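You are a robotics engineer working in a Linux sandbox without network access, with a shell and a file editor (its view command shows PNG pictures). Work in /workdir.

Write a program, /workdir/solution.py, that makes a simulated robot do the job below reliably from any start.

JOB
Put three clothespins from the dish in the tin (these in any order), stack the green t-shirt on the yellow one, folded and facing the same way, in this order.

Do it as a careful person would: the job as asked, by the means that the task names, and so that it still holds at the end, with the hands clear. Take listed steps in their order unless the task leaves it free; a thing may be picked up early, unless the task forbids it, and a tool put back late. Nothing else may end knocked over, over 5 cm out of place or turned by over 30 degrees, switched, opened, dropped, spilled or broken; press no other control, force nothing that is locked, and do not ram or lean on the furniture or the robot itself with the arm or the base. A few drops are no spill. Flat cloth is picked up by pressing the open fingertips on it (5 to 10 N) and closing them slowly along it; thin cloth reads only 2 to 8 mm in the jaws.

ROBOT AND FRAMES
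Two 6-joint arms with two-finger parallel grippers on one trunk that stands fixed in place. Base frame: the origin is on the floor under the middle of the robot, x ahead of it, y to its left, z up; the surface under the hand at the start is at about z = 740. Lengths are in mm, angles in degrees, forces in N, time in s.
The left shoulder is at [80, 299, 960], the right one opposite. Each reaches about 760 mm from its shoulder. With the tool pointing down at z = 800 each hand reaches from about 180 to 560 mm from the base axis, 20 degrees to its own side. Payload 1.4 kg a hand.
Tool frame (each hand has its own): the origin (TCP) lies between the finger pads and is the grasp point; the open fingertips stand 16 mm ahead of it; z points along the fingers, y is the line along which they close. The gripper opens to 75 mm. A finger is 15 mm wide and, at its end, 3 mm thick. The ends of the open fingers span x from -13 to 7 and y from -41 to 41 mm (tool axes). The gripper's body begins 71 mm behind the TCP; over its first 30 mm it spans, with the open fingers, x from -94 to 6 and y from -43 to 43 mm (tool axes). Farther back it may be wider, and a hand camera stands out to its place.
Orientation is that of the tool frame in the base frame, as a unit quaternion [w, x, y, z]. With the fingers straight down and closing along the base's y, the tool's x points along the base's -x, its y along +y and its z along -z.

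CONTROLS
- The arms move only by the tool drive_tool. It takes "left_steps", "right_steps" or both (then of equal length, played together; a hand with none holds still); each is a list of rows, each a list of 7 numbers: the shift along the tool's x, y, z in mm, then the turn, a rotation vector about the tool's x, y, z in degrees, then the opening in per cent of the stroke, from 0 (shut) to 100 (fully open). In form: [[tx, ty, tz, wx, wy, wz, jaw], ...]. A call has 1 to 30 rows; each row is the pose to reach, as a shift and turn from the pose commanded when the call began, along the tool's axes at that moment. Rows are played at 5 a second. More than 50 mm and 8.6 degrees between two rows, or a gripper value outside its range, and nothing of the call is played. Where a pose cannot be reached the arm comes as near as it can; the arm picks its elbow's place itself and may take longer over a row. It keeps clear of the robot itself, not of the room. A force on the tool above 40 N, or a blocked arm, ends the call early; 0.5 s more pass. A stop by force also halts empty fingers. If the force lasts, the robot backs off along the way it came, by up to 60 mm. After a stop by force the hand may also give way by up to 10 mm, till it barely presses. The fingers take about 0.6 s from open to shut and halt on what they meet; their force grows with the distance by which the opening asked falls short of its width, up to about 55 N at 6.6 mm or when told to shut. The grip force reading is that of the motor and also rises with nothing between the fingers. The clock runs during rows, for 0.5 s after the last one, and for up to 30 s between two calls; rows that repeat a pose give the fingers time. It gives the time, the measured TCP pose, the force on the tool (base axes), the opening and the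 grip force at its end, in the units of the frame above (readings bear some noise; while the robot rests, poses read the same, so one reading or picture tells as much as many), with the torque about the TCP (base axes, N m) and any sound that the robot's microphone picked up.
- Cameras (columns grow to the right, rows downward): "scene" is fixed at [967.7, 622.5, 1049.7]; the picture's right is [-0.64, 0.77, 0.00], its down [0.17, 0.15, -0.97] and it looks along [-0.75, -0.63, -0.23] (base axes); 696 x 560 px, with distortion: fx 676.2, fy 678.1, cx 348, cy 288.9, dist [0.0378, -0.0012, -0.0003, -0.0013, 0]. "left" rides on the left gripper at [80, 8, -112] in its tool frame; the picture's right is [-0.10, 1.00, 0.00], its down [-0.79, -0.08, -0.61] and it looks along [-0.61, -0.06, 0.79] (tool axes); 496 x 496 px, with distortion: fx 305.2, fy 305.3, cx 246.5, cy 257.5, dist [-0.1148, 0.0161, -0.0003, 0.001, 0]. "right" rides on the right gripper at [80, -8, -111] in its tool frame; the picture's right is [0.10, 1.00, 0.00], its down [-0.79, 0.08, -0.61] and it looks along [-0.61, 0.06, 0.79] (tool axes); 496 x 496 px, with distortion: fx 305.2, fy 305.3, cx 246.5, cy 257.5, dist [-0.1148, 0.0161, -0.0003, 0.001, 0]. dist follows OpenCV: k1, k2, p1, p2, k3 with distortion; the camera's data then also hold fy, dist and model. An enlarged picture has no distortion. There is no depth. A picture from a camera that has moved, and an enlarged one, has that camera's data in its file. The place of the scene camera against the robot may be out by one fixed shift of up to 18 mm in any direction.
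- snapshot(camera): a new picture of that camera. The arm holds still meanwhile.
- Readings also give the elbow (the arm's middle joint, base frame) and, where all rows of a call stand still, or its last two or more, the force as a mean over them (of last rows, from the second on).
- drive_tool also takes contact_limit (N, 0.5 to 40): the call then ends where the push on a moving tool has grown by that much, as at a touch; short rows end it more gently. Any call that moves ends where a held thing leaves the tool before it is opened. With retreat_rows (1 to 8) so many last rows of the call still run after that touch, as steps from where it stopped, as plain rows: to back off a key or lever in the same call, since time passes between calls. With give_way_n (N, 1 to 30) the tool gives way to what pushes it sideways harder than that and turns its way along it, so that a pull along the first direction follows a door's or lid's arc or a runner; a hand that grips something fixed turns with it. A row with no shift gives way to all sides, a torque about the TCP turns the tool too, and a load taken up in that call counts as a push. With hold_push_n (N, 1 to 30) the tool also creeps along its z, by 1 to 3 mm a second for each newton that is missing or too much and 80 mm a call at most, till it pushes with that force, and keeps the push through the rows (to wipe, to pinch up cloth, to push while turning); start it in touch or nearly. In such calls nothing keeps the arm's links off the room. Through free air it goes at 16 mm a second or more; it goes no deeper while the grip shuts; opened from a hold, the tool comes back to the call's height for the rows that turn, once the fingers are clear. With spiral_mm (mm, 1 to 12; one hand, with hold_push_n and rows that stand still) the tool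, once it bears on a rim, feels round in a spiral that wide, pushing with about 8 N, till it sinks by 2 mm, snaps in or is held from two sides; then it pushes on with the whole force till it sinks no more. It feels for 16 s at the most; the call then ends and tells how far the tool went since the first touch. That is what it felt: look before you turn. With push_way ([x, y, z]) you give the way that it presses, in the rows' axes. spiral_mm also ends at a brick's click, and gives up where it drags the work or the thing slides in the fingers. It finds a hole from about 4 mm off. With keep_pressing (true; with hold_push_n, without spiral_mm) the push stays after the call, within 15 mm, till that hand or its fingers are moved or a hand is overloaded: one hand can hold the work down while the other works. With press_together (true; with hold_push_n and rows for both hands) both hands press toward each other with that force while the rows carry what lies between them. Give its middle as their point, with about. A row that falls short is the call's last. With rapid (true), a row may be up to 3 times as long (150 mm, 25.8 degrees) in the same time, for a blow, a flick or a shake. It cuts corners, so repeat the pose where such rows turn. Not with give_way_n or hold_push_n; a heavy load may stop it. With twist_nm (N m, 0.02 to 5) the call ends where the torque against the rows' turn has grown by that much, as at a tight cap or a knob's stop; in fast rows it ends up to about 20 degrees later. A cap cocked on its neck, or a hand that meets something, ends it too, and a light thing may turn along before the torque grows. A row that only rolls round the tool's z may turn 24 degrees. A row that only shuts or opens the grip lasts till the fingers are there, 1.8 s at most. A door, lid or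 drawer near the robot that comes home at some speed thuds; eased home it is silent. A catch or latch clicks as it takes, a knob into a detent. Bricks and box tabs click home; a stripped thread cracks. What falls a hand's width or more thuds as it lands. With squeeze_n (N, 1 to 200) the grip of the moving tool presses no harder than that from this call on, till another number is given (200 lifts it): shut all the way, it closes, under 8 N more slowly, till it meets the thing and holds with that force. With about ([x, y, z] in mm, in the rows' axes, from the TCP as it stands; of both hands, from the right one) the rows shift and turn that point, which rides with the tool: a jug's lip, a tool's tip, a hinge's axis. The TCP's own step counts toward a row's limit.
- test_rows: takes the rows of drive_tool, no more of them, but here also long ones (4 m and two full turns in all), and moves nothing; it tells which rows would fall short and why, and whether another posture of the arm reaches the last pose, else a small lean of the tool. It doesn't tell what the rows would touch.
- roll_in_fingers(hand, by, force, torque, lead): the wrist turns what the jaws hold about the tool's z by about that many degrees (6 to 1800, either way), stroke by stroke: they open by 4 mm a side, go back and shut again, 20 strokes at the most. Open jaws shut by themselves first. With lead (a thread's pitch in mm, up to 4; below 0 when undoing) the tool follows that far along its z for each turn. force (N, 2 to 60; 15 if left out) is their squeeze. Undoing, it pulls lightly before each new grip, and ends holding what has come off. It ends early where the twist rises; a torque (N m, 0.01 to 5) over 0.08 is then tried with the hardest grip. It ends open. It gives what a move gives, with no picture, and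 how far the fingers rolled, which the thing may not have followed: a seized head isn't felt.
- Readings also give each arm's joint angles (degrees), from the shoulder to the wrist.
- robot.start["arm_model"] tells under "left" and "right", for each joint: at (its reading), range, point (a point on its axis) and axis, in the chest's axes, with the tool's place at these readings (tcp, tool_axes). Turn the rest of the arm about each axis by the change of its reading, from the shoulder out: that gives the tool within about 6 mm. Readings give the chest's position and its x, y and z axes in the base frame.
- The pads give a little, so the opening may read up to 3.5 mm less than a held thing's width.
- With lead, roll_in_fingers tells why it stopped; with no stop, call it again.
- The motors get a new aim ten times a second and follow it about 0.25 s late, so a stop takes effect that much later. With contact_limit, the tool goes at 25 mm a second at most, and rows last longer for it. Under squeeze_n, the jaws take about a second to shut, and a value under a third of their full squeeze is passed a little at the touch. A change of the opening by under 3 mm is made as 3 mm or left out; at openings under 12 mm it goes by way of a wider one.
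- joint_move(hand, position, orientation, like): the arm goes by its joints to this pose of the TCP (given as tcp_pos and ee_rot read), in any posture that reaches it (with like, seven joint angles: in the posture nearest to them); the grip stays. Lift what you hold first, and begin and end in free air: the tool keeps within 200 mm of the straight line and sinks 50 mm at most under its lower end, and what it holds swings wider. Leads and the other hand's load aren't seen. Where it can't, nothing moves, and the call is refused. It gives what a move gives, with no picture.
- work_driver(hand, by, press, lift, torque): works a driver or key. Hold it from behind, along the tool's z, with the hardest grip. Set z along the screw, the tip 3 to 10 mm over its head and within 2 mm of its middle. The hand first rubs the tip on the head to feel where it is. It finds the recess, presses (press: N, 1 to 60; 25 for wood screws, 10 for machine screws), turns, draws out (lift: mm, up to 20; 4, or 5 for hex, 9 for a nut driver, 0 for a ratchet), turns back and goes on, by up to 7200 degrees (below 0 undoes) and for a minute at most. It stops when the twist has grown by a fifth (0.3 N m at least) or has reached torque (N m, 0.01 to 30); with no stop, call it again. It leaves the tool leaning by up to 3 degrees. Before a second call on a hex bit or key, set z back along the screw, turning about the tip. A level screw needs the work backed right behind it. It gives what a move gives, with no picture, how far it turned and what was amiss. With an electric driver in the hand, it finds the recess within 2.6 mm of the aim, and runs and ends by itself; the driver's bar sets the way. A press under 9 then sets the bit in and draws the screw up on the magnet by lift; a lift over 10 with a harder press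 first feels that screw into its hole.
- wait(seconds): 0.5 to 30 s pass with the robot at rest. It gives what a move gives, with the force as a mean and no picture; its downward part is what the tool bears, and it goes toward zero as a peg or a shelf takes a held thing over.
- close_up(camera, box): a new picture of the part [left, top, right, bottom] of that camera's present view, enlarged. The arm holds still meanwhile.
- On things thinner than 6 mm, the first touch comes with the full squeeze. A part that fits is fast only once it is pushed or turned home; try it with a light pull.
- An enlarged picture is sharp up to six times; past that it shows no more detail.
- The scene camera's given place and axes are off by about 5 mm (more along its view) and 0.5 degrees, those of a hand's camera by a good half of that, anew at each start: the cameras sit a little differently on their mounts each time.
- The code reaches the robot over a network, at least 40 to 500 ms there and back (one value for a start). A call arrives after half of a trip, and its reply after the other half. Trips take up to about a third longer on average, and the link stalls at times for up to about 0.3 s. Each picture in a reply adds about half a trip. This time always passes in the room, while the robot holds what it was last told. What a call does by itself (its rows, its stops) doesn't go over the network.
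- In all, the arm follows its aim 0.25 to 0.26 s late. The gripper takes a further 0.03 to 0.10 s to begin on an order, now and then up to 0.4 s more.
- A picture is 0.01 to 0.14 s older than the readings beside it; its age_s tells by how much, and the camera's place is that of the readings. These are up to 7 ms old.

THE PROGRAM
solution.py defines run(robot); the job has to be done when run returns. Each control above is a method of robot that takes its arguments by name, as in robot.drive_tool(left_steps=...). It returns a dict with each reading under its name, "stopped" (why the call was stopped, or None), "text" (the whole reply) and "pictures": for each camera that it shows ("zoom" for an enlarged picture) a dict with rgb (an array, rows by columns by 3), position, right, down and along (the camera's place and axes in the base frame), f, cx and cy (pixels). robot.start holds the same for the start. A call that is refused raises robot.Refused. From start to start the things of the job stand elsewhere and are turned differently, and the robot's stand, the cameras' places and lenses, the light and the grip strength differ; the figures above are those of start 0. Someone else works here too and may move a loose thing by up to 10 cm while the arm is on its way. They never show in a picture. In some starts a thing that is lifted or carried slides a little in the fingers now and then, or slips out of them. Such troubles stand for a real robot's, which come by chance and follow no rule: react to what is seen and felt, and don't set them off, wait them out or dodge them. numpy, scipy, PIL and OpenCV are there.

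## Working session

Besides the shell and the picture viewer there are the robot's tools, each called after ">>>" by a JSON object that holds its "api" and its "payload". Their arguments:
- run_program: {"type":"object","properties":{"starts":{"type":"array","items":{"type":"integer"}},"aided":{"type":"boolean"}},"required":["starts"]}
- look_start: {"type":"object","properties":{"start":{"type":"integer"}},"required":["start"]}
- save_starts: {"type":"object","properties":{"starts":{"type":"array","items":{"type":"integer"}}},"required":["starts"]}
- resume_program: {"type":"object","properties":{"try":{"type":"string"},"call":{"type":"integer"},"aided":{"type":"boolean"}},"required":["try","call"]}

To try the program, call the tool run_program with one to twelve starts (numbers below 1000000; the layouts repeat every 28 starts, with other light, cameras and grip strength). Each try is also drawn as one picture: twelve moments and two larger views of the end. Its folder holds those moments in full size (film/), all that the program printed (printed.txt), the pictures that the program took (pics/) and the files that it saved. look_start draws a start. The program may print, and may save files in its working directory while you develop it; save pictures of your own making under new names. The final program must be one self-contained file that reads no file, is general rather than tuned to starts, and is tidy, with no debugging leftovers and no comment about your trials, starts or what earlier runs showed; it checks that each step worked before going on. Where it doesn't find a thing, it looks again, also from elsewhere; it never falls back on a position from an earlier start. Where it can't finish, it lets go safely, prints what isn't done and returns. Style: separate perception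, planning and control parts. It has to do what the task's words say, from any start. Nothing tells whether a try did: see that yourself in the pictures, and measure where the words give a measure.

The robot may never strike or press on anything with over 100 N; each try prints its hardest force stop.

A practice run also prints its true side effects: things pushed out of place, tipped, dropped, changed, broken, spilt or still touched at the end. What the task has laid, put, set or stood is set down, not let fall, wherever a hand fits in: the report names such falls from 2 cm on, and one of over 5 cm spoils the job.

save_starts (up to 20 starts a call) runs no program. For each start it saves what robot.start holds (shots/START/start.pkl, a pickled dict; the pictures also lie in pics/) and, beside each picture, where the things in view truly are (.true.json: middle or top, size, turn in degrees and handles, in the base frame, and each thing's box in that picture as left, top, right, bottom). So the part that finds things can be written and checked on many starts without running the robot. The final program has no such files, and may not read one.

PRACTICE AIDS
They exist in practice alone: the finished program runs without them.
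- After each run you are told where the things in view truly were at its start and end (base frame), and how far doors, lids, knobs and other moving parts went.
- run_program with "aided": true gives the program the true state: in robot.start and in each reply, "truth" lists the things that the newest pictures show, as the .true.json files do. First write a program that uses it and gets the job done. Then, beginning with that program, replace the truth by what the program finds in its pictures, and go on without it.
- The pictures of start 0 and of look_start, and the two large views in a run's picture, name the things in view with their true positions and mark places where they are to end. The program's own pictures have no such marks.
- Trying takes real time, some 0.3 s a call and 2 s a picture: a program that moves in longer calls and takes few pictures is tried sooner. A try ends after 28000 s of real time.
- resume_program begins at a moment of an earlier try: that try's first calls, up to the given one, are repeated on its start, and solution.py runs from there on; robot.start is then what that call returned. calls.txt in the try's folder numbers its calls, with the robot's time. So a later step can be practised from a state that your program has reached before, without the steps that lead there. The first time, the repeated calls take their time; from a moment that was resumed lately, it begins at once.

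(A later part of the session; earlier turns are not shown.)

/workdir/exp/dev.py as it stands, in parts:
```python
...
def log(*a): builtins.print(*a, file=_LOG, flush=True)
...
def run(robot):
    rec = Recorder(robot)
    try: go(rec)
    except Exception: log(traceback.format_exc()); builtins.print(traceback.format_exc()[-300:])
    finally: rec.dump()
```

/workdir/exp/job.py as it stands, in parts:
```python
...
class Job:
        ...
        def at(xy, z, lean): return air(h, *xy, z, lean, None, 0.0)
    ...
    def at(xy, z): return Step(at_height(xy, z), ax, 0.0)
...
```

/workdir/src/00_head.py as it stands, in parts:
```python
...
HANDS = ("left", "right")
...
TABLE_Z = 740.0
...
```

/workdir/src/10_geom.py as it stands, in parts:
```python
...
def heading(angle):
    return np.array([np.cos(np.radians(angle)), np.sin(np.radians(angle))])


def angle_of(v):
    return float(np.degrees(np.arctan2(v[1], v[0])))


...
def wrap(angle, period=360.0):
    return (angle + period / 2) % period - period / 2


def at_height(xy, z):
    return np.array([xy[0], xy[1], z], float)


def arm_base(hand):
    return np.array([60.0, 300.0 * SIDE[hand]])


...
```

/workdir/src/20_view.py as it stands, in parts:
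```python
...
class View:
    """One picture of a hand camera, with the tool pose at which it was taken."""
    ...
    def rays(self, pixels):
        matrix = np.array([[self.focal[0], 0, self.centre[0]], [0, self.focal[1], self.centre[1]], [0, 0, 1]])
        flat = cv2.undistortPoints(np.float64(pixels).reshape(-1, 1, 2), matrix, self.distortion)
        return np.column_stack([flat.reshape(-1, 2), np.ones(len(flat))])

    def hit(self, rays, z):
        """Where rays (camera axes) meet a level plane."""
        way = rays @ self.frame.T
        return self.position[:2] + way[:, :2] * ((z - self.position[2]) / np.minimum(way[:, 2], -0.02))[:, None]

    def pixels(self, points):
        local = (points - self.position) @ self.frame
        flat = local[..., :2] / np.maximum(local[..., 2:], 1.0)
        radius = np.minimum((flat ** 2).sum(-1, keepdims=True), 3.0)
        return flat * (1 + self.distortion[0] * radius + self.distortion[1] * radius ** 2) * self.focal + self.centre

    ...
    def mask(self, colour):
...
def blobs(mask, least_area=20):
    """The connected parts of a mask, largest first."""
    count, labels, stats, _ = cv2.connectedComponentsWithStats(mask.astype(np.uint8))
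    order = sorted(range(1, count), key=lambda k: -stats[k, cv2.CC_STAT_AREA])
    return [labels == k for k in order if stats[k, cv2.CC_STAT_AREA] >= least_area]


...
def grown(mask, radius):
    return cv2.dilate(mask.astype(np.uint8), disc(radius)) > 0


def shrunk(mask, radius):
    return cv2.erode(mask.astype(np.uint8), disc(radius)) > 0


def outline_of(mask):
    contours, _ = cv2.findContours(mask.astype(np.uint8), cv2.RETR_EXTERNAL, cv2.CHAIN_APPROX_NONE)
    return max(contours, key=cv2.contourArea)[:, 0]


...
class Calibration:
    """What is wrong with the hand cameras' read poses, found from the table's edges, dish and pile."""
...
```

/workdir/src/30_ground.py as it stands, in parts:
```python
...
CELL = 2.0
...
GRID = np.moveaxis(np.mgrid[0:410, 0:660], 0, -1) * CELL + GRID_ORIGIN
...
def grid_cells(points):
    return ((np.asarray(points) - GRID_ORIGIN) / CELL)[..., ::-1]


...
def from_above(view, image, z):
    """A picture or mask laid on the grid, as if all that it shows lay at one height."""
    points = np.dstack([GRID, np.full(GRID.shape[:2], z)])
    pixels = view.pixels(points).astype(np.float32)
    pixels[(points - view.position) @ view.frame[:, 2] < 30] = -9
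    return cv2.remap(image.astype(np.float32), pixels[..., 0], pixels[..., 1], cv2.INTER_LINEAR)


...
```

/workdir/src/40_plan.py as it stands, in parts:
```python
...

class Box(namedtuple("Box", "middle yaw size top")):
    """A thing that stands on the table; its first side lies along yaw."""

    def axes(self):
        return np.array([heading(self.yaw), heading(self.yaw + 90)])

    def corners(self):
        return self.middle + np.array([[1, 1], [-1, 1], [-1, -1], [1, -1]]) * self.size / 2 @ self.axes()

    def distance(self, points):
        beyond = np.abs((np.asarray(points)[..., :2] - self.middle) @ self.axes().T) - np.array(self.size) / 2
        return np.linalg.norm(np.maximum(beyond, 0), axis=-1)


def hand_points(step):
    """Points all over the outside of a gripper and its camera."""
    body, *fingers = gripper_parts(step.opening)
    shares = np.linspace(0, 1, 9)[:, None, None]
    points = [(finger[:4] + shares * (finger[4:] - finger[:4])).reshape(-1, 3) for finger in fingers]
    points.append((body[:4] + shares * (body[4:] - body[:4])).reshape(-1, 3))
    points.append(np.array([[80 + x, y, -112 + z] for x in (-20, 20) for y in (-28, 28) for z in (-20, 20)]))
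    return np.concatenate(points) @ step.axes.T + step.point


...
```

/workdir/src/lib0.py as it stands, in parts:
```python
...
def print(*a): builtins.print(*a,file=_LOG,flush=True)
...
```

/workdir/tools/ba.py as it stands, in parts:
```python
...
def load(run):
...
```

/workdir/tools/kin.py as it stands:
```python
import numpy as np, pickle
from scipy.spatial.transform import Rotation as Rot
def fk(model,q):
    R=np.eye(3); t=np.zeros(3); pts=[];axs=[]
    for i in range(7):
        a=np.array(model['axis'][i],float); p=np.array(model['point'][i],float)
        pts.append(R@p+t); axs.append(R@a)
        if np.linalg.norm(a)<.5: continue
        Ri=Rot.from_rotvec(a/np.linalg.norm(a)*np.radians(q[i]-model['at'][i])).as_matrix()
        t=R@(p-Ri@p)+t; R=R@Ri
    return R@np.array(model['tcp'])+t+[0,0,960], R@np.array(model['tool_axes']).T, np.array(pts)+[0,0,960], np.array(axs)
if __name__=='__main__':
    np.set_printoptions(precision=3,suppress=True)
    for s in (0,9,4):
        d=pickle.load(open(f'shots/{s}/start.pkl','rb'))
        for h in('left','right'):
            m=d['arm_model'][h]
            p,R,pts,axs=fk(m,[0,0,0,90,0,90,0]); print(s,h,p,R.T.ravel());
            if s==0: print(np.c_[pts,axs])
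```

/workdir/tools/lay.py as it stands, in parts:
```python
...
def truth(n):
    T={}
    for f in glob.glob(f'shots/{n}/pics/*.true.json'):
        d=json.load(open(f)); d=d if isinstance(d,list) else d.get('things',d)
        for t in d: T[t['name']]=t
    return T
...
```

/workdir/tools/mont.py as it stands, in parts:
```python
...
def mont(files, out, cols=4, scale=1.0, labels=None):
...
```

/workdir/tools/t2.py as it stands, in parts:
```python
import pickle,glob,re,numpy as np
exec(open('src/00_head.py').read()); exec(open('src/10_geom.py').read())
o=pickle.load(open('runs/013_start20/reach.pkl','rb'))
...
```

View /workdir/v/a.jpg

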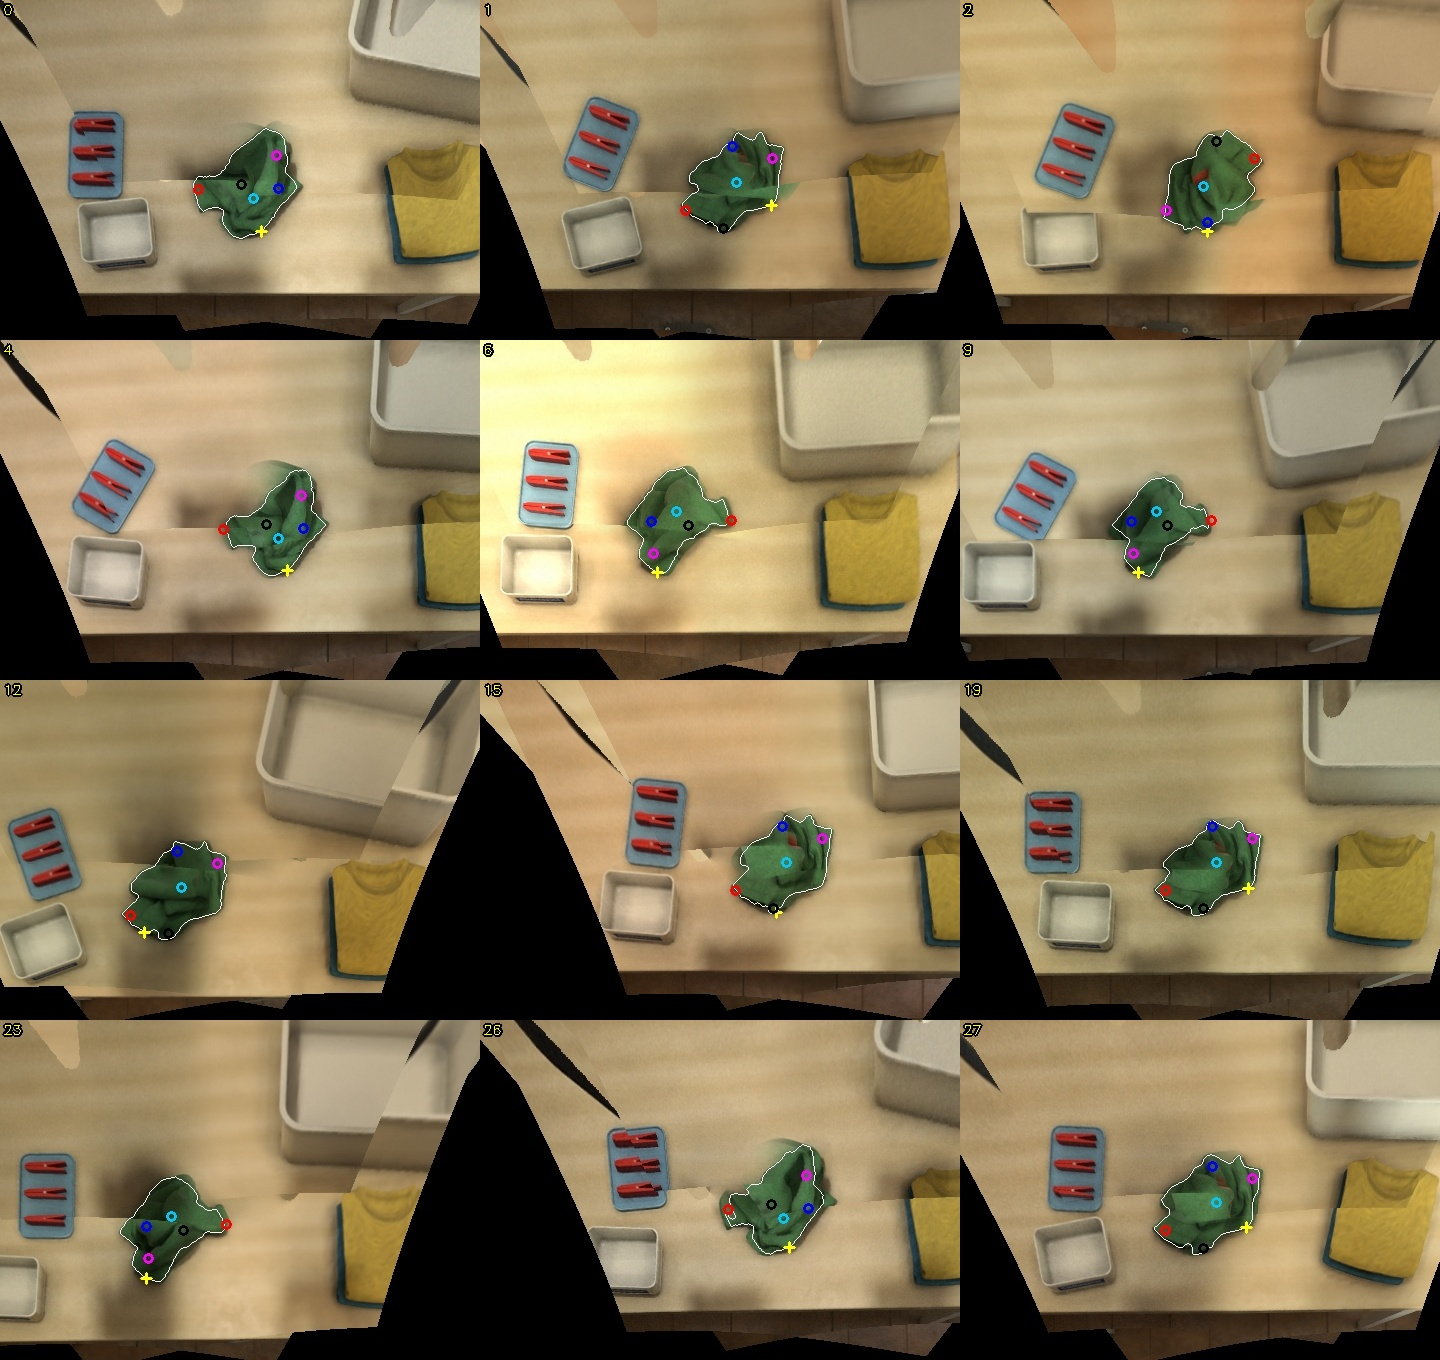

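```bash
cd /workdir; cat tools/cal2.py; ls runs | tr '\n' ' '; ls shots | tr '\n' ' '; python3 - <<'E'
import pickle
c=pickle.load(open('runs/019_start4/log.pkl','rb'))
for k,(n,kw,rep,p) in enumerate(c[:8]): print(k,n,list(kw),list(rep),{a:list(b) for a,b in p.items()})
for t in c[0][2].get('truth',[]): print(t)
E
cat runs/019_start4/pics/001_left.json; cat runs/019_start4/printed.txt | head -40
```

```text
import sys,time,pickle; sys.path.insert(0,'tools')
for f in ('00_head','10_geom','20_view'): exec(open(f'src/{f}.py').read())
import ba
from kin import fk
np.set_printoptions(precision=1,suppress=True,linewidth=170)
def rrect(w,h,r,n=8):
    return np.array([[sx*(w/2-r)+r*np.cos(a),sy*(h/2-r)+r*np.sin(a)] for k,(sx,sy) in enumerate([(1,1),(-1,1),(-1,-1),(1,-1)]) for a in np.linspace(k*np.pi/2,(k+1)*np.pi/2,n)])
def tips(v):
    g=v.rgb.max(2).astype(float); out=[]
    return out
for run in sys.argv[1:]:
    V,log=ba.load(run); T={t['name']:t for l in log for t in l[1].get('truth',[])}
    am=pickle.load(open(f"shots/{run.split('start')[1]}/start.pkl",'rb'))['arm_model']
    views=[View(v['h'],dict(v['c'],rgb=v['im'][...,::-1]),v['p'],v['R'],v['q']) for v in V]
    d=T['dish']; sup=((rrect(110,170,16)@turn('z',d['yaw'])[:2,:2].T+d['centre'][:2])@COMPASS.T).max(0)
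    for h in HANDS[:1]:
        S=[s for s in (sight(v,'blue') for v in views if v.hand==h) if s]
        def setj(x,tcp):
            for s in S:
                v=s.view; p0,R0,_,_=fk(am[h],v.joints); p1,R1,_,_=fk(am[h],v.joints+np.r_[x[:2],0,x[2:6]])
                E=R1@R0.T; v.dp=p1-p0; p=v.point+(0 if tcp else v.dp); R=E@v.axes
                v.position=p+E@(v.read_position-v.point)+R@x[6:9]; v.frame=R@twist(x[9:12])@v.axes.T@v.read_frame
        for tcp in(0,1):
            def f(x):
                setj(x,tcp); return np.concatenate([(s.extents()-sup-x[12])[s.valid]/2 for s in S]+[x[:12]/([6]*6+[3]*3+[.4]*3)])
            r=least_squares(f,np.zeros(13)); r=least_squares(f,r.x,loss='soft_l1'); f(r.x)
            print(run,h,'tcp' if tcp else 'joint','cost %.0f'%r.cost,r.x,'dp',np.mean([s.view.dp for s in S],0))
            print('    ',np.array([np.sqrt(np.mean((s.extents()-sup-r.x[12])[s.valid]**2)) for s in S]))
003_start1 004_start1 004_start12 004_start20 004_start6 005_start1 005_start18 005_start2 005_start25 006_start0 006_start1 006_start12 006_start15 006_start2 006_start20 006_start23 006_start25 006_start26 006_start27 006_start6 006_start9 007_start20 008_start20 009_start20 010_start20 011_start20 012_start20 013_start20 014_start20 015_start20 016_start20 017_start20 018_start20 019_start0 019_start1 019_start12 019_start15 019_start19 019_start2 019_start23 019_start26 019_start27 019_start4 019_start6 019_start9 0 1 10 11 12 13 14 15 16 17 18 19 2 20 21 22 23 24 25 26 27 3 4 5 6 7 8 9 0 snapshot ['camera'] ['stopped', 'text', 'taken', 'truth'] {'left': ['position', 'right', 'down', 'along', 'f', 'cx', 'cy', 'fy', 'dist', 'model', 'age_s']}
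1 snapshot ['camera'] ['stopped', 'text', 'taken', 'truth'] {'right': ['position', 'right', 'down', 'along', 'f', 'cx', 'cy', 'fy', 'dist', 'model', 'age_s']}
2 drive_tool ['left_steps', 'right_steps'] ['stopped', 'text', 'time_s', 'left_tcp_pos', 'left_ee_rot', 'left_wrist_force', 'left_torque', 'left_grip_width', 'left_gripper_force', 'left_joint angles', 'left_elbow', 'right_tcp_pos', 'right_ee_rot', 'right_wrist_force', 'right_torque', 'right_grip_width', 'right_gripper_force', 'right_joint angles', 'right_elbow', "left joints allow a turn about the tool's z of", "right joints allow a turn about the tool's z of", 'chest position', 'chest axes', 'truth'] {}
3 snapshot ['camera'] ['stopped', 'text', 'taken', 'truth'] {'left': ['position', 'right', 'down', 'along', 'f', 'cx', 'cy', 'fy', 'dist', 'model', 'age_s']}
4 snapshot ['camera'] ['stopped', 'text', 'taken', 'truth'] {'right': ['position', 'right', 'down', 'along', 'f', 'cx', 'cy', 'fy', 'dist', 'model', 'age_s']}
5 drive_tool ['left_steps', 'right_steps'] ['stopped', 'text', 'time_s', 'left_tcp_pos', 'left_ee_rot', 'left_wrist_force', 'left_torque', 'left_grip_width', 'left_gripper_force', 'left_joint angles', 'left_elbow', 'right_tcp_pos', 'right_ee_rot', 'right_wrist_force', 'right_torque', 'right_grip_width', 'right_gripper_force', 'right_joint angles', 'right_elbow', "left joints allow a turn about the tool's z of", "right joints allow a turn about the tool's z of", 'chest position', 'chest axes', 'truth'] {}
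6 snapshot ['camera'] ['stopped', 'text', 'taken', 'truth'] {'left': ['position', 'right', 'down', 'along', 'f', 'cx', 'cy', 'fy', 'dist', 'model', 'age_s']}
7 snapshot ['camera'] ['stopped', 'text', 'taken', 'truth'] {'right': ['position', 'right', 'down', 'along', 'f', 'cx', 'cy', 'fy', 'dist', 'model', 'age_s']}
{'name': 'clothespin', 'centre': [522.0, 283.0, 752.0], 'size': [78.0, 18.0, 16.0], 'yaw': -120.0, 'tilt': 0, 'foot_top_z': [744.0, 760.0]}
{'name': 'wash tin', 'top': [384.0, 256.0, 744.0], 'size': [124.0, 104.0], 'yaw': -96.0}
{'name': 'clothespin', 'centre': [567.0, 257.0, 752.0], 'size': [78.0, 18.0, 16.0], 'yaw': -120.0, 'tilt': 0, 'foot_top_z': [744.0, 760.0]}
{'name': 'clothespin', 'centre': [612.0, 231.0, 752.0], 'size': [78.0, 18.0, 16.0], 'yaw': -120.0, 'tilt': 0, 'foot_top_z': [744.0, 760.0]}
{'name': 'green t-shirt', 'centre': [490.0, -83.0, 775.0], 'corners': [[489.0, -177.0, 747.0], [594.0, -93.0, 747.0], [484.0, 36.0, 751.0], [384.0, -55.0, 742.0]], 'top_z': 857.0, 'own_corners': [[483.0, -127.0, 741.0], [463.0, -77.0, 742.0], [481.0, 32.0, 741.0], [548.0, -123.0, 741.0]], 'lies_open': 0.18, 'neck': [491.0, -54.0, 796.0]}
{'name': 'tin', 'centre': [384.0, 256.0, 762.0], 'size': [130.0, 110.0, 45.0], 'yaw': -96.0, 'tilt': 0, 'foot_top_z': [740.0, 785.0]}
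{"position": [129.9, 519.8, 1096.6], "right": [0.0955, 0.9954, 0.0096], "down": [0.7885, -0.0815, 0.6095], "along": [0.6075, -0.0506, -0.7927], "f": 305.2, "cx": 246.5, "cy": 257.5, "fy": 305.3, "dist": [-0.1148, 0.0161, -0.0003, 0.001, 0], "model": "radial", "age_s": 0.02}_height(v0, a.point(H)); L = a.point(H)[2] - low; log('HANG', H, 'L', L, tr())
                                       ~~~~~~~~~~~~~^^^^^^^^^^^^^^^^
  File "solution.py", line 530, in lowest_height
    raise Failure("no t-shirt hangs from the hand")
<run_path>.Failure: no t-shirt hangs from the hand
```

```bash
cd /workdir; cat > tools/load.py <<'E'
"""exec this: gives src/* and load(run) -> views (in order), truth"""
import sys,glob,pickle,json,os,time
sys.path.insert(0,'/workdir/tools'); from mont import mont
for _f in sorted(glob.glob('/workdir/src/[0-9]*.py')): exec(compile(open(_f).read(),_f,'exec'))
np.set_printoptions(precision=1,suppress=True,linewidth=190)
def load(run, most=999):
    calls=pickle.load(open(run+'/log.pkl','rb')); s=run.split('start')[1]
    files=[f for f in sorted(glob.glob(run+'/pics/*.png'),key=lambda f:int(os.path.basename(f).split('_')[0])) if not os.path.basename(f).startswith('000')]
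    last=None; views=[]; truth={}; k=0
    try: last=pickle.load(open(run+'/start.pkl','rb'))
    except Exception:
        if os.path.exists(f'/workdir/shots/{s}/start.pkl'): last=pickle.load(open(f'/workdir/shots/{s}/start.pkl','rb'))
    for n,(name,kw,rep,pics) in enumerate(calls):
        if 'left_tcp_pos' in rep: last=rep
        for t in rep.get('truth',[]):
            if t['name']=='clothespin':
                P=truth.setdefault('pins',[])
                if len(P)<3 and all(np.linalg.norm(np.array(p['centre'])-t['centre'])>10 for p in P): P.append(t)
            truth.setdefault(t['name'],t)
        for cam,p in pics.items():
            f=files[k]; k+=1
            if cam in HANDS and len(views)<most:
                assert cam in f,(f,cam)
                w,x,y,z=last[cam+'_ee_rot']
                v=View(cam,dict(p,rgb=cv2.imread(f)[...,::-1].copy()),np.array(last[cam+'_tcp_pos'],float),Rotation.from_quat([x,y,z,w]).as_matrix(),last[cam+'_joint angles'],last[cam+'_grip_width'])
                v.n=n+1; v.truth=rep.get('truth'); views.append(v)
    return views,truth
def ortho(views, z=745):
    acc, wt = 0, 0
    for v in views:
        w = from_above(v, cv2.distanceTransform(v.clear.astype(np.uint8), cv2.DIST_L2, 3).clip(0, 25) / 25, z)
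        w = w * np.exp(-np.linalg.norm(GRID - v.position[:2], axis=-1) / 25.)
        acc = acc + from_above(v, v.rgb, z) * w[..., None]; wt = wt + w
    return np.ascontiguousarray((acc / np.maximum(wt, 1e-30)[..., None])[..., ::-1].astype(np.uint8))
E
python3 - <<'E'
exec(open('tools/load.py').read())
ims=[]
for s in (4,6):
    V,T=load(f'runs/019_start{s}',10)
    ims+=[v.rgb[::-1,::-1,::-1] for v in V]
mont(ims,'v/a.jpg',5,.62,list(range(20)))
for s in (0,1,2,4,6,9,12,15,19,23,26,27):
    V,T=load(f'runs/019_start{s}',0); print(s,[(n[:8],T[n]['centre'][:2],T[n]['yaw']) for n in ('tin','dish','folded yellow t-shirt','washing basket')],T['washing basket']['size'])
E
```

```text
0 [('tin', [382.0, 228.0], -84.0), ('dish', [552.0, 283.0], -91.0), ('folded y', [452.0, -390.0], -82.0), ('washing ', [761.0, -399.0], -101.0)] [330.0, 260.0, 100.0]
1 [('tin', [368.0, 233.0], -76.0), ('dish', [563.0, 245.0], -111.0), ('folded y', [429.0, -352.0], -85.0), ('washing ', [752.0, -400.0], -83.0)] [330.0, 260.0, 100.0]
2 [('tin', [376.0, 273.0], -86.0), ('dish', [562.0, 254.0], -110.0), ('folded y', [442.0, -362.0], -90.0), ('washing ', [732.0, -407.0], -95.0)] [330.0, 260.0, 100.0]
4 [('tin', [384.0, 256.0], -96.0), ('dish', [567.0, 257.0], -120.0), ('folded y', [433.0, -445.0], -89.0), ('washing ', [722.0, -429.0], -94.0)] [330.0, 260.0, 100.0]
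6 [('tin', [389.0, 347.0], -91.0), ('dish', [571.0, 338.0], -95.0), ('folded y', [433.0, -295.0], -89.0), ('washing ', [712.0, -281.0], -86.0)] [330.0, 260.0, 100.0]
9 [('tin', [380.0, 391.0], -90.0), ('dish', [559.0, 331.0], -118.0), ('folded y', [433.0, -295.0], -89.0), ('washing ', [728.0, -280.0], -80.0)] [330.0, 260.0, 100.0]
12 [('tin', [322.0, 383.0], -69.0), ('dish', [511.0, 393.0], -71.0), ('folded y', [376.0, -269.0], -89.0), ('washing ', [683.0, -236.0], -102.0)] [330.0, 260.0, 100.0]
15 [('tin', [390.0, 161.0], -95.0), ('dish', [568.0, 137.0], -97.0), ('folded y', [441.0, -497.0], -85.0), ('washing ', [735.0, -466.0], -86.0)] [330.0, 260.0, 100.0]
19 [('tin', [379.0, 233.0], -94.0), ('dish', [563.0, 293.0], -90.0), ('folded y', [444.0, -356.0], -95.0), ('washing ', [754.0, -376.0], -90.0)] [330.0, 260.0, 100.0]
23 [('tin', [323.0, 449.0], -93.0), ('dish', [517.0, 381.0], -91.0), ('folded y', [400.0, -287.0], -90.0), ('washing ', [694.0, -257.0], -93.0)] [330.0, 260.0, 100.0]Traceback (most recent call last):
  File "<stdin>", line 8, in <module>
KeyError: 'washing basket'
```

View /workdir/v/a.jpg

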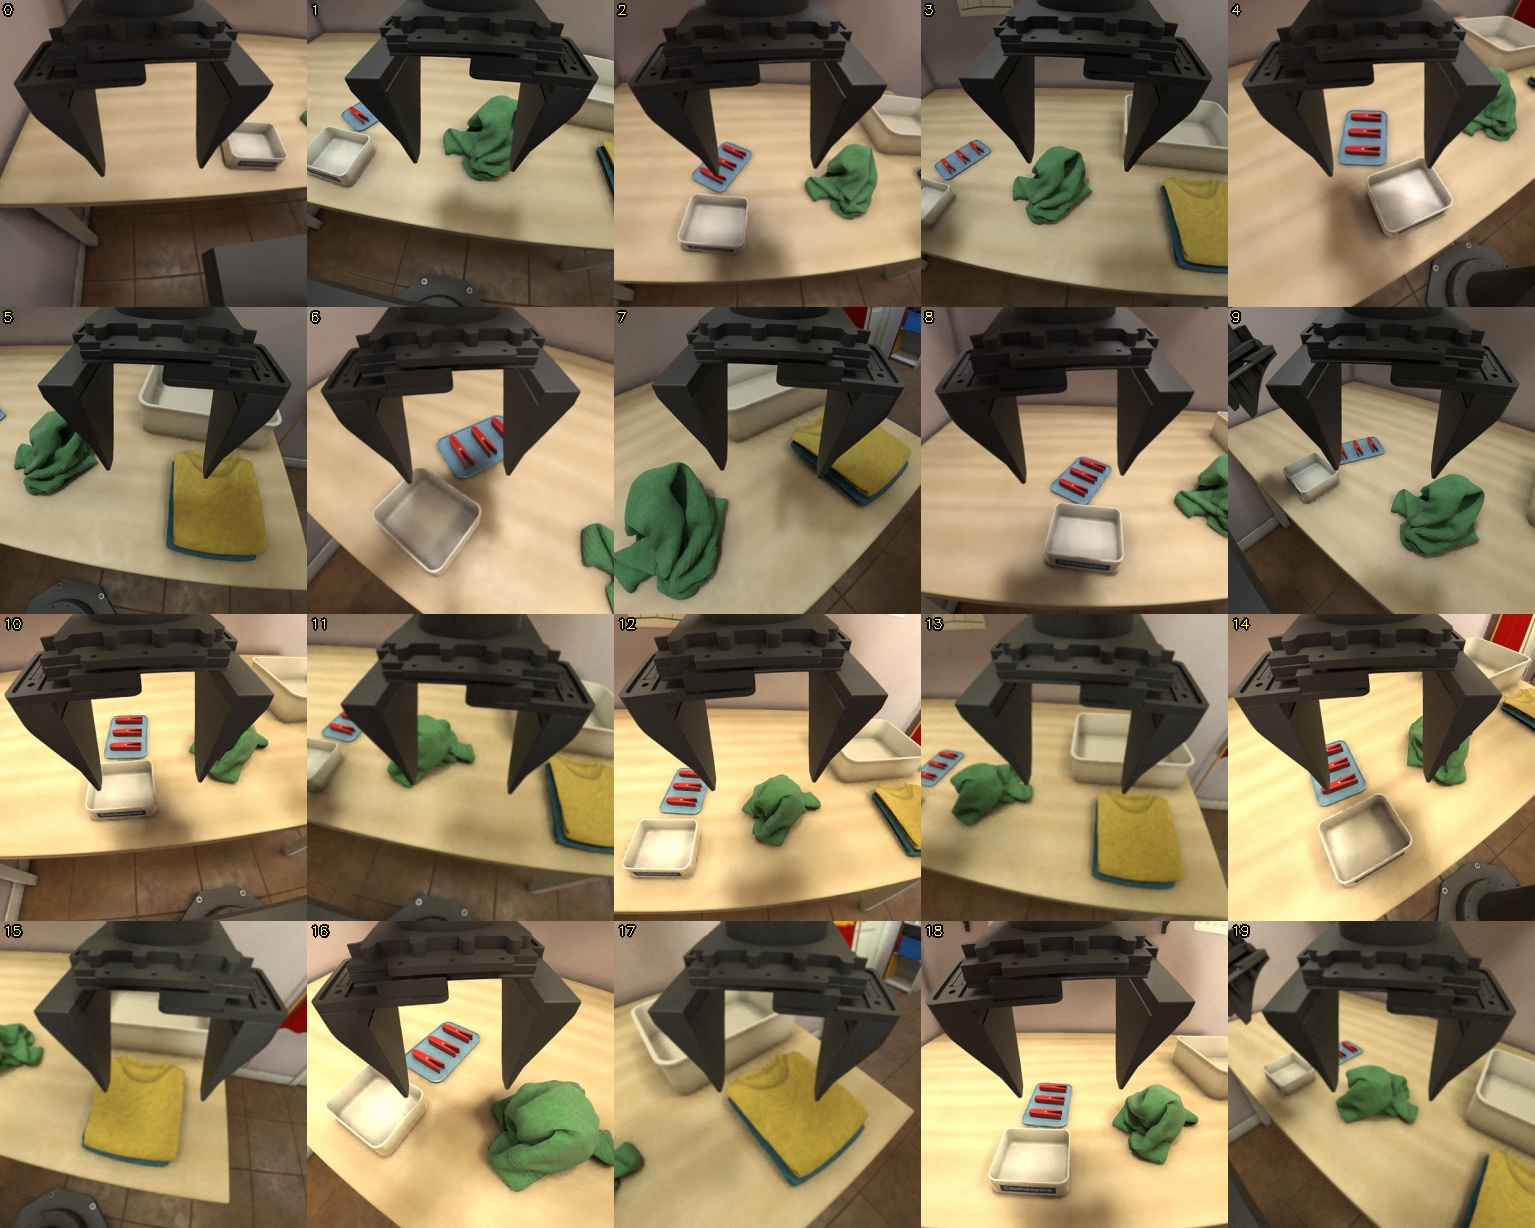

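```bash
cd /workdir; python3 - <<'E'
import re
p=open('src/40_plan.py').read()
i=p.index('class Box'); j=p.index('def hand_points')
box=p[i:j]
open('src/40_plan.py','w').write(p[:i]+p[j:])
g=open('src/10_geom.py').read()
k=g.index('def arm_base')
open('src/10_geom.py','w').write(g[:k]+box+g[k:])
E
cat > src/35_things.py <<'E'
# ----------------------------------------------------------------------------
# Perception: tin, basket, pins and pile
# ----------------------------------------------------------------------------

TIN = Box(None, None, (127.0, 107.0), TABLE_Z + 45)
BASKET = Box(None, None, (324.0, 254.0), TABLE_Z + 100)
PILE = Box(None, None, (229.0, 189.0), TABLE_Z + 42)
PIN = Box(None, None, (78.0, 18.0), TABLE_Z + 20)


def edge_field(view, z, image, where):
    """Strength and doubled direction of an image's edges, as complex numbers on the grid."""
    flat = cv2.GaussianBlur(from_above(view, image, z), (0, 0), 0.6)
    slope = np.atleast_3d(np.gradient(flat, axis=0) + 1j * np.gradient(flat, axis=1))
    strength = np.sqrt((np.abs(slope) ** 2).sum(-1)) + 1e-6
    return (slope ** 2).sum(-1) / strength / (strength + 0.08) * shrunk(from_above(view, where, z) > 0.99, 2)


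def fit_outline(field, shape, allowed):
    """The place and turn at which a box's sides run along the most edges, and the mean strength of these."""
    field = cv2.GaussianBlur(np.dstack([field.real, field.imag]).astype(np.float32), (0, 0), 1.0)
    length, width = shape.size
    along, across = (np.linspace(-0.4 * size, 0.4 * size, int(size / 3)) for size in shape.size)
    sides = np.array([(s * length / 2, t, 1) for s in (-1, 1) for t in across]
                     + [(t, s * width / 2, -1) for s in (-1, 1) for t in along])

    def score(middles, yaw):
        points = middles[:, None] + sides[:, :2] @ np.array([heading(yaw), heading(yaw + 90)])
        cells = grid_cells(points).astype(np.float32)
        return cv2.remap(field, cells[..., 0], cells[..., 1], cv2.INTER_LINEAR) @ heading(2 * yaw) @ sides[:, 2] / len(sides)

    middles, yaws = GRID[::2, ::2][allowed[::2, ::2]], np.arange(0, 180, 3.0)
    for _ in range(2):
        scores = np.array([score(middles, yaw) for yaw in yaws])
        turned, placed = np.unravel_index(scores.argmax(), scores.shape)
        box = shape._replace(middle=middles[placed], yaw=yaws[turned])
        middles, yaws = box.middle + np.mgrid[-5:6, -5:6].reshape(2, -1).T, box.yaw + np.arange(-3, 3.1, 0.5)
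    return box, scores.max()


def region(least, most):
    return np.all((GRID >= least) & (GRID <= most), axis=-1)


def find_rim(views, shape, allowed):
    """An open, plain-coloured container, by the edges that all views show at the height of its rim."""
    field = 0
    for view in views:
        coloured = sum(view.mask(colour) for colour in ("green", "red", "yellow", "blue"))
        plain = view.clear & ~grown(shrunk(coloured, 1), 3)
        field = field + edge_field(view, shape.top - 1, np.log(view.rgb + 8.0), plain)
    return fit_outline(field, shape, allowed)


def find_pile(views, allowed):
    """The yellow shirt, turned toward its collar, and how well it fits."""
    field = sum(edge_field(view, PILE.top - 10, cv2.blur(np.float32(view.mask("yellow")), (3, 3)), view.clear)
                for view in views)
    pile, fit = fit_outline(field, PILE, allowed)
    return pile._replace(yaw=wrap(pile.yaw, 180)), fit


def find_pins(view):
    """The clothespins that a view shows whole."""
    pins, hidden = [], grown(~view.clear, 2)
    for blob in blobs(shrunk(grown(view.mask("red"), 1), 1), 40):
        flat = view.hit(view.rays(outline_of(blob)), PIN.top - 7).astype(np.float32)
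        middle, size, yaw = cv2.minAreaRect(flat)
        if 66 < max(size) < 100 and 12 < min(size) < 46 and 200 < middle[0] < 760 and not (blob & hidden).any():
            moments = cv2.moments(flat)
            yaw = angle_of([moments["mu20"] - moments["mu02"], 2 * moments["mu11"]]) / 2
            pins.append(PIN._replace(middle=np.array(middle), yaw=yaw))
    return pins


E
cat > /tmp/t.py <<'E'
exec(open('tools/load.py').read())
for run in sorted(glob.glob('runs/019_*'))+['runs/006_start20','runs/006_start25']:
    V,T=load(run,10); cal=Calibration(V); t=time.time()
    tin,a=find_rim(V,TIN,region((200,0),(640,620))); pile,c=find_pile(V,region((250,-640),(620,0)))
    bas,b=find_rim(V,BASKET,region((560,-640),(900,0)))
    d=lambda B,n,off=0:(B.middle-T[n]['centre'][:2],round(float(wrap(B.yaw-T[n]['yaw']-off,180)),1)) if n in T else None
    print(run[5:],'tin',*d(tin,'tin'),'%.2f'%a,'| pile',*d(pile,'folded yellow t-shirt',90),'%.2f'%c,'| basket',d(bas,'washing basket'),'%.2f'%b,'t %.1f'%(time.time()-t))
    E=[]
    for v in V:
        for p in find_pins(v):
            q=min(T['pins'],key=lambda q:np.linalg.norm(p.middle-q['centre'][:2])); E.append([*(p.middle-q['centre'][:2]),wrap(p.yaw-q['yaw'],180)])
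    print('     pins',len(E),np.mean(E,0),np.abs(E).max(0))
E
python3 /tmp/t.py
```

```text
Still running in the background as job /tmp/bash_jobs.1000/74153f56f731 (pid 4319).
```

```bash
cat /tmp/bash_jobs.1000/74153f56f731/stdout /tmp/bash_jobs.1000/74153f56f731/stderr; top -bn1 | head -12
```

```text
top - 06:27:49 up  3:07,  0 users,  load average: 1.77, 1.39, 0.79
Tasks: 82 total, 2 running, 80 sleep, 0 d-sleep, 0 stopped, 0 zombie
%Cpu(s): 75.6 us,  7.3 sy,  0.0 ni, 17.1 id,  0.0 wa,  0.0 hi,  0.0 si,  0.0 st 
MiB Mem :   3984.7 total,   3251.8 free,    650.9 used,    301.9 buff/cache     
MiB Swap:      0.0 total,      0.0 free,      0.0 used.   3333.9 avail Mem 

  PID USER      PR  NI    VIRT    RES    SHR S  %CPU  %MEM     TIME+ COMMAND
 4324 agent     20   0  895572 398576  58864 R 159.3   9.8  14:03.63 python3.13
    1 root      10 -10   62848  11760   9252 S   0.0   0.3   0:23.65 process_a+
    2 root      20   0       0      0      0 S   0.0   0.0   0:00.04 kthreadd
    3 root      20   0       0      0      0 S   0.0   0.0   0:00.00 pool_work+
    4 root       0 -20       0      0      0 I   0.0   0.0   0:00.00 kworker/R+
```

```bash
kill -- -$(cat /tmp/bash_jobs.1000/74153f56f731/pid); cd /workdir; python3 - <<'E'
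p=open('src/35_things.py').read()
i=p.index('def fit_outline'); j=p.index('def region')
new='''def fit_outline(field, shape, allowed):
    """The place and turn at which a box's sides run along the most edges, and the mean strength of these."""
    field = cv2.GaussianBlur(np.dstack([field.real, field.imag]).astype(np.float32), (0, 0), 1.0)
    length, width = shape.size
    along, across = (np.linspace(-0.4 * size, 0.4 * size, int(size / 2)) for size in shape.size)
    sides = np.array([(s * length / 2, t, 1) for s in (-1, 1) for t in across]
                     + [(t, s * width / 2, -1) for s in (-1, 1) for t in along])
    reach = int(np.hypot(length, width) / 2 / CELL) + 1

    def best_place(yaw):
        kernel = np.zeros((2 * reach + 1,) * 2, np.float32)
        cells = np.round(sides[:, :2] @ [heading(yaw), heading(yaw + 90)] / CELL).astype(int) + reach
        np.add.at(kernel, tuple(cells.T), sides[:, 2] / len(sides))
        facing = cv2.transform(field, heading(2 * yaw)[None])
        scores = cv2.filter2D(facing, -1, kernel, borderType=cv2.BORDER_CONSTANT) * allowed
        return float(scores.max()), yaw, int(scores.argmax())

    _, yaw, _ = max(best_place(yaw) for yaw in range(0, 180, 4))
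    fit, yaw, cell = max(best_place(yaw + more) for more in np.arange(-3, 3.1, 0.75))
    return shape._replace(middle=GRID.reshape(-1, 2)[cell], yaw=wrap(yaw, 180)), fit


'''
p=p[:i]+new+p[j:]
p=p.replace('''    pile, fit = fit_outline(field, PILE, allowed)
    return pile._replace(yaw=wrap(pile.yaw, 180)), fit
''','''    return fit_outline(field, PILE, allowed)
''')
open('src/35_things.py','w').write(p)
E
timeout 300 python3 -u /tmp/t.py
```

```text
019_start0 tin [-4.  4.] 0.0 3.60 | pile [-20. -10.] 2.5 0.97 | basket (array([-17.,  15.]), 0.2) 1.01 t 9.9
     pins 15 [-3.3  3.6 -1.1] [5.7 6.9 3. ]
019_start1 tin [ 4. -1.] -0.8 3.60 | pile [-13. -12.] 0.8 1.16 | basket (array([0., 6.]), 0.5) 0.71 t 9.9
     pins 16 [ 9.5  0.7 -1.6] [11.8  3.8  4.1]
019_start12 tin [ 0. -3.] 0.2 2.74 | pile [ 4. -9.] 2.2 1.24 | basket (array([-11.,   4.]), 0.5) 1.30 t 9.3
     pins 11 [-0.5 -3.5 -1.7] [1.8 6.2 3.6]
019_start15 tin [ 2. -3.] -0.2 4.22 | pile [ 7. -9.] 0.8 0.52 | basket (array([-5.,  2.]), 0.5) 0.62 t 9.4
     pins 11 [ 5.5 -1.9 -1.4] [6.9 5.8 3.3]
019_start19 tin [-5.  3.] 0.5 3.51 | pile [ 4. -8.] 2.5 1.29 | basket (array([-2., 10.]), 0.5) 0.81 t 9.1
     pins 12 [-1.5  3.3 -1.5] [ 6.3 11.2  3.7]
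019_start2 tin [-4.  1.] -0.5 3.63 | pile [ 2. -8.] 2.5 1.10 | basket (array([-56.,  65.]), 87.8) 0.43 t 10.1
     pins 17 [-10.7 -28.8   6.6] [ 90.9 255.1  67.3]
019_start23 tin [-9.  3.] -0.5 2.25 | pile [-18.  -7.] 1.5 1.07 | basket (array([-8.,  5.]), 0.2) 1.03 t 9.8
     pins 8 [-9.5  7.9 -0.8] [18.3 16.1  2.2]
019_start26 tin [-3.  6.] 1.8 3.74 | pile [16. -1.] 1.8 0.69 | basket None 0.48 t 10.6
     pins 16 [ 1.2 12.4  0.2] [ 8.2 17.3  2.6]
019_start27 tin [-3.  1.] 0.5 4.04 | pile [ 7. -4.] 2.8 1.16 | basket (array([-5., 18.]), 2.5) 0.87 t 9.3
     pins 16 [-2.6  3.2 -1.2] [6.4 6.2 3. ]
019_start4 tin [-2.  0.] 0.0 3.46 | pile [ 7. -7.] 2.2 0.73 | basket (array([-10.,   7.]), 0.5) 0.52 t 9.3
     pins 13 [ 0.4  3.2 -0.1] [2.4 9.7 0.9]
019_start6 tin [-3.  3.] -0.2 2.67 | pile [ 5. -7.] 3.0 1.31 | basket (array([-8.,  9.]), -0.5) 1.26 t 8.9
     pins 12 [ 1.6  4.3 -2.1] [ 9.3 13.9  3.5]
019_start9 tin [-6. -7.] 1.2 2.77 | pile [ 1. -9.] 2.2 1.14 | basket (array([-60.,  28.]), 87.2) 1.01 t 9.1
     pins 13 [-1.9 -4.9 -0.8] [6.4 8.2 1.9]
006_start20 tin [-4.  1.] 1.8 3.84 | pile [  4. -12.] 2.8 0.90 | basket (array([-39.,  42.]), -88.2) 0.51 t 9.1
     pins 14 [-2.5  0.5 -0.2] [3.9 3.1 2.5]
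006_start25 tin [-2. -1.] -1.2 3.24 | pile [ 9. -6.] 2.2 1.04 | basket (array([-7., 13.]), -0.5) 0.99 t 9.4
     pins 17 [ 2.   1.8 -0.6] [5.7 7.1 2.5]
```

```bash
cd /workdir; cat > /tmp/t.py <<'E'
exec(open('tools/load.py').read())
ims=[]
for s in (0,6,12,23):
    V,T=load(f'runs/019_start{s}',10); cal=Calibration(V); Y=T['folded yellow t-shirt']; print(Y, T['folded blue t-shirt'])
    v=V[5]; g=np.moveaxis(np.mgrid[160:-160:-.8,160:-160:-.8],0,-1)+Y['centre'][:2]
    px=v.pixels(np.dstack([g,np.full(g.shape[:2],775)])).astype(np.float32); im=cv2.remap(v.rgb,px[...,0],px[...,1],cv2.INTER_CUBIC)[...,::-1].copy()
    c=Box(np.zeros(2),Y['yaw'],np.array(Y['size'][:2]),0).corners(); cv2.polylines(im,[((160-c[:,::-1])/.8).astype(np.int32)],True,(255,0,255),1); ims.append(im)
V,T=load(f'runs/019_start2',10); cal=Calibration(V)
for v in V:
    for p in find_pins(v):
        if min(np.linalg.norm(p.middle-q['centre'][:2]) for q in T['pins'])>25:
            im=v.rgb[...,::-1].copy(); cv2.circle(im,tuple(int(c) for c in v.pixels(at_height(p.middle,753))),15,(255,255,0),1); ims.append(cv2.resize(im,(400,400)))
mont(ims,'v/a.jpg',3,1,list(range(20)))
E
timeout 300 python3 -u /tmp/t.py
```

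```text
{'name': 'folded yellow t-shirt', 'centre': [452.0, -390.0, 771.0], 'size': [189.0, 229.0, 21.0], 'yaw': -82.0, 'tilt': 0, 'foot_top_z': [761.0, 782.0]} {'name': 'folded blue t-shirt', 'centre': [452.0, -382.0, 750.0], 'size': [189.0, 229.0, 21.0], 'yaw': -85.0, 'tilt': 0, 'foot_top_z': [738.0, 762.0]}
{'name': 'folded yellow t-shirt', 'centre': [433.0, -295.0, 771.0], 'size': [189.0, 229.0, 21.0], 'yaw': -89.0, 'tilt': 0, 'foot_top_z': [761.0, 782.0]} {'name': 'folded blue t-shirt', 'centre': [432.0, -292.0, 750.0], 'size': [189.0, 229.0, 21.0], 'yaw': -91.0, 'tilt': 0, 'foot_top_z': [738.0, 762.0]}
{'name': 'folded yellow t-shirt', 'centre': [376.0, -269.0, 771.0], 'size': [189.0, 229.0, 21.0], 'yaw': -89.0, 'tilt': 0, 'foot_top_z': [761.0, 782.0]} {'name': 'folded blue t-shirt', 'centre': [374.0, -266.0, 750.0], 'size': [189.0, 229.0, 21.0], 'yaw': -92.0, 'tilt': 0, 'foot_top_z': [738.0, 762.0]}
{'name': 'folded yellow t-shirt', 'centre': [400.0, -287.0, 771.0], 'size': [189.0, 229.0, 21.0], 'yaw': -90.0, 'tilt': 0, 'foot_top_z': [761.0, 782.0]} {'name': 'folded blue t-shirt', 'centre': [398.0, -285.0, 750.0], 'size': [189.0, 229.0, 21.0], 'yaw': -93.0, 'tilt': 0, 'foot_top_z': [738.0, 762.0]}
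```

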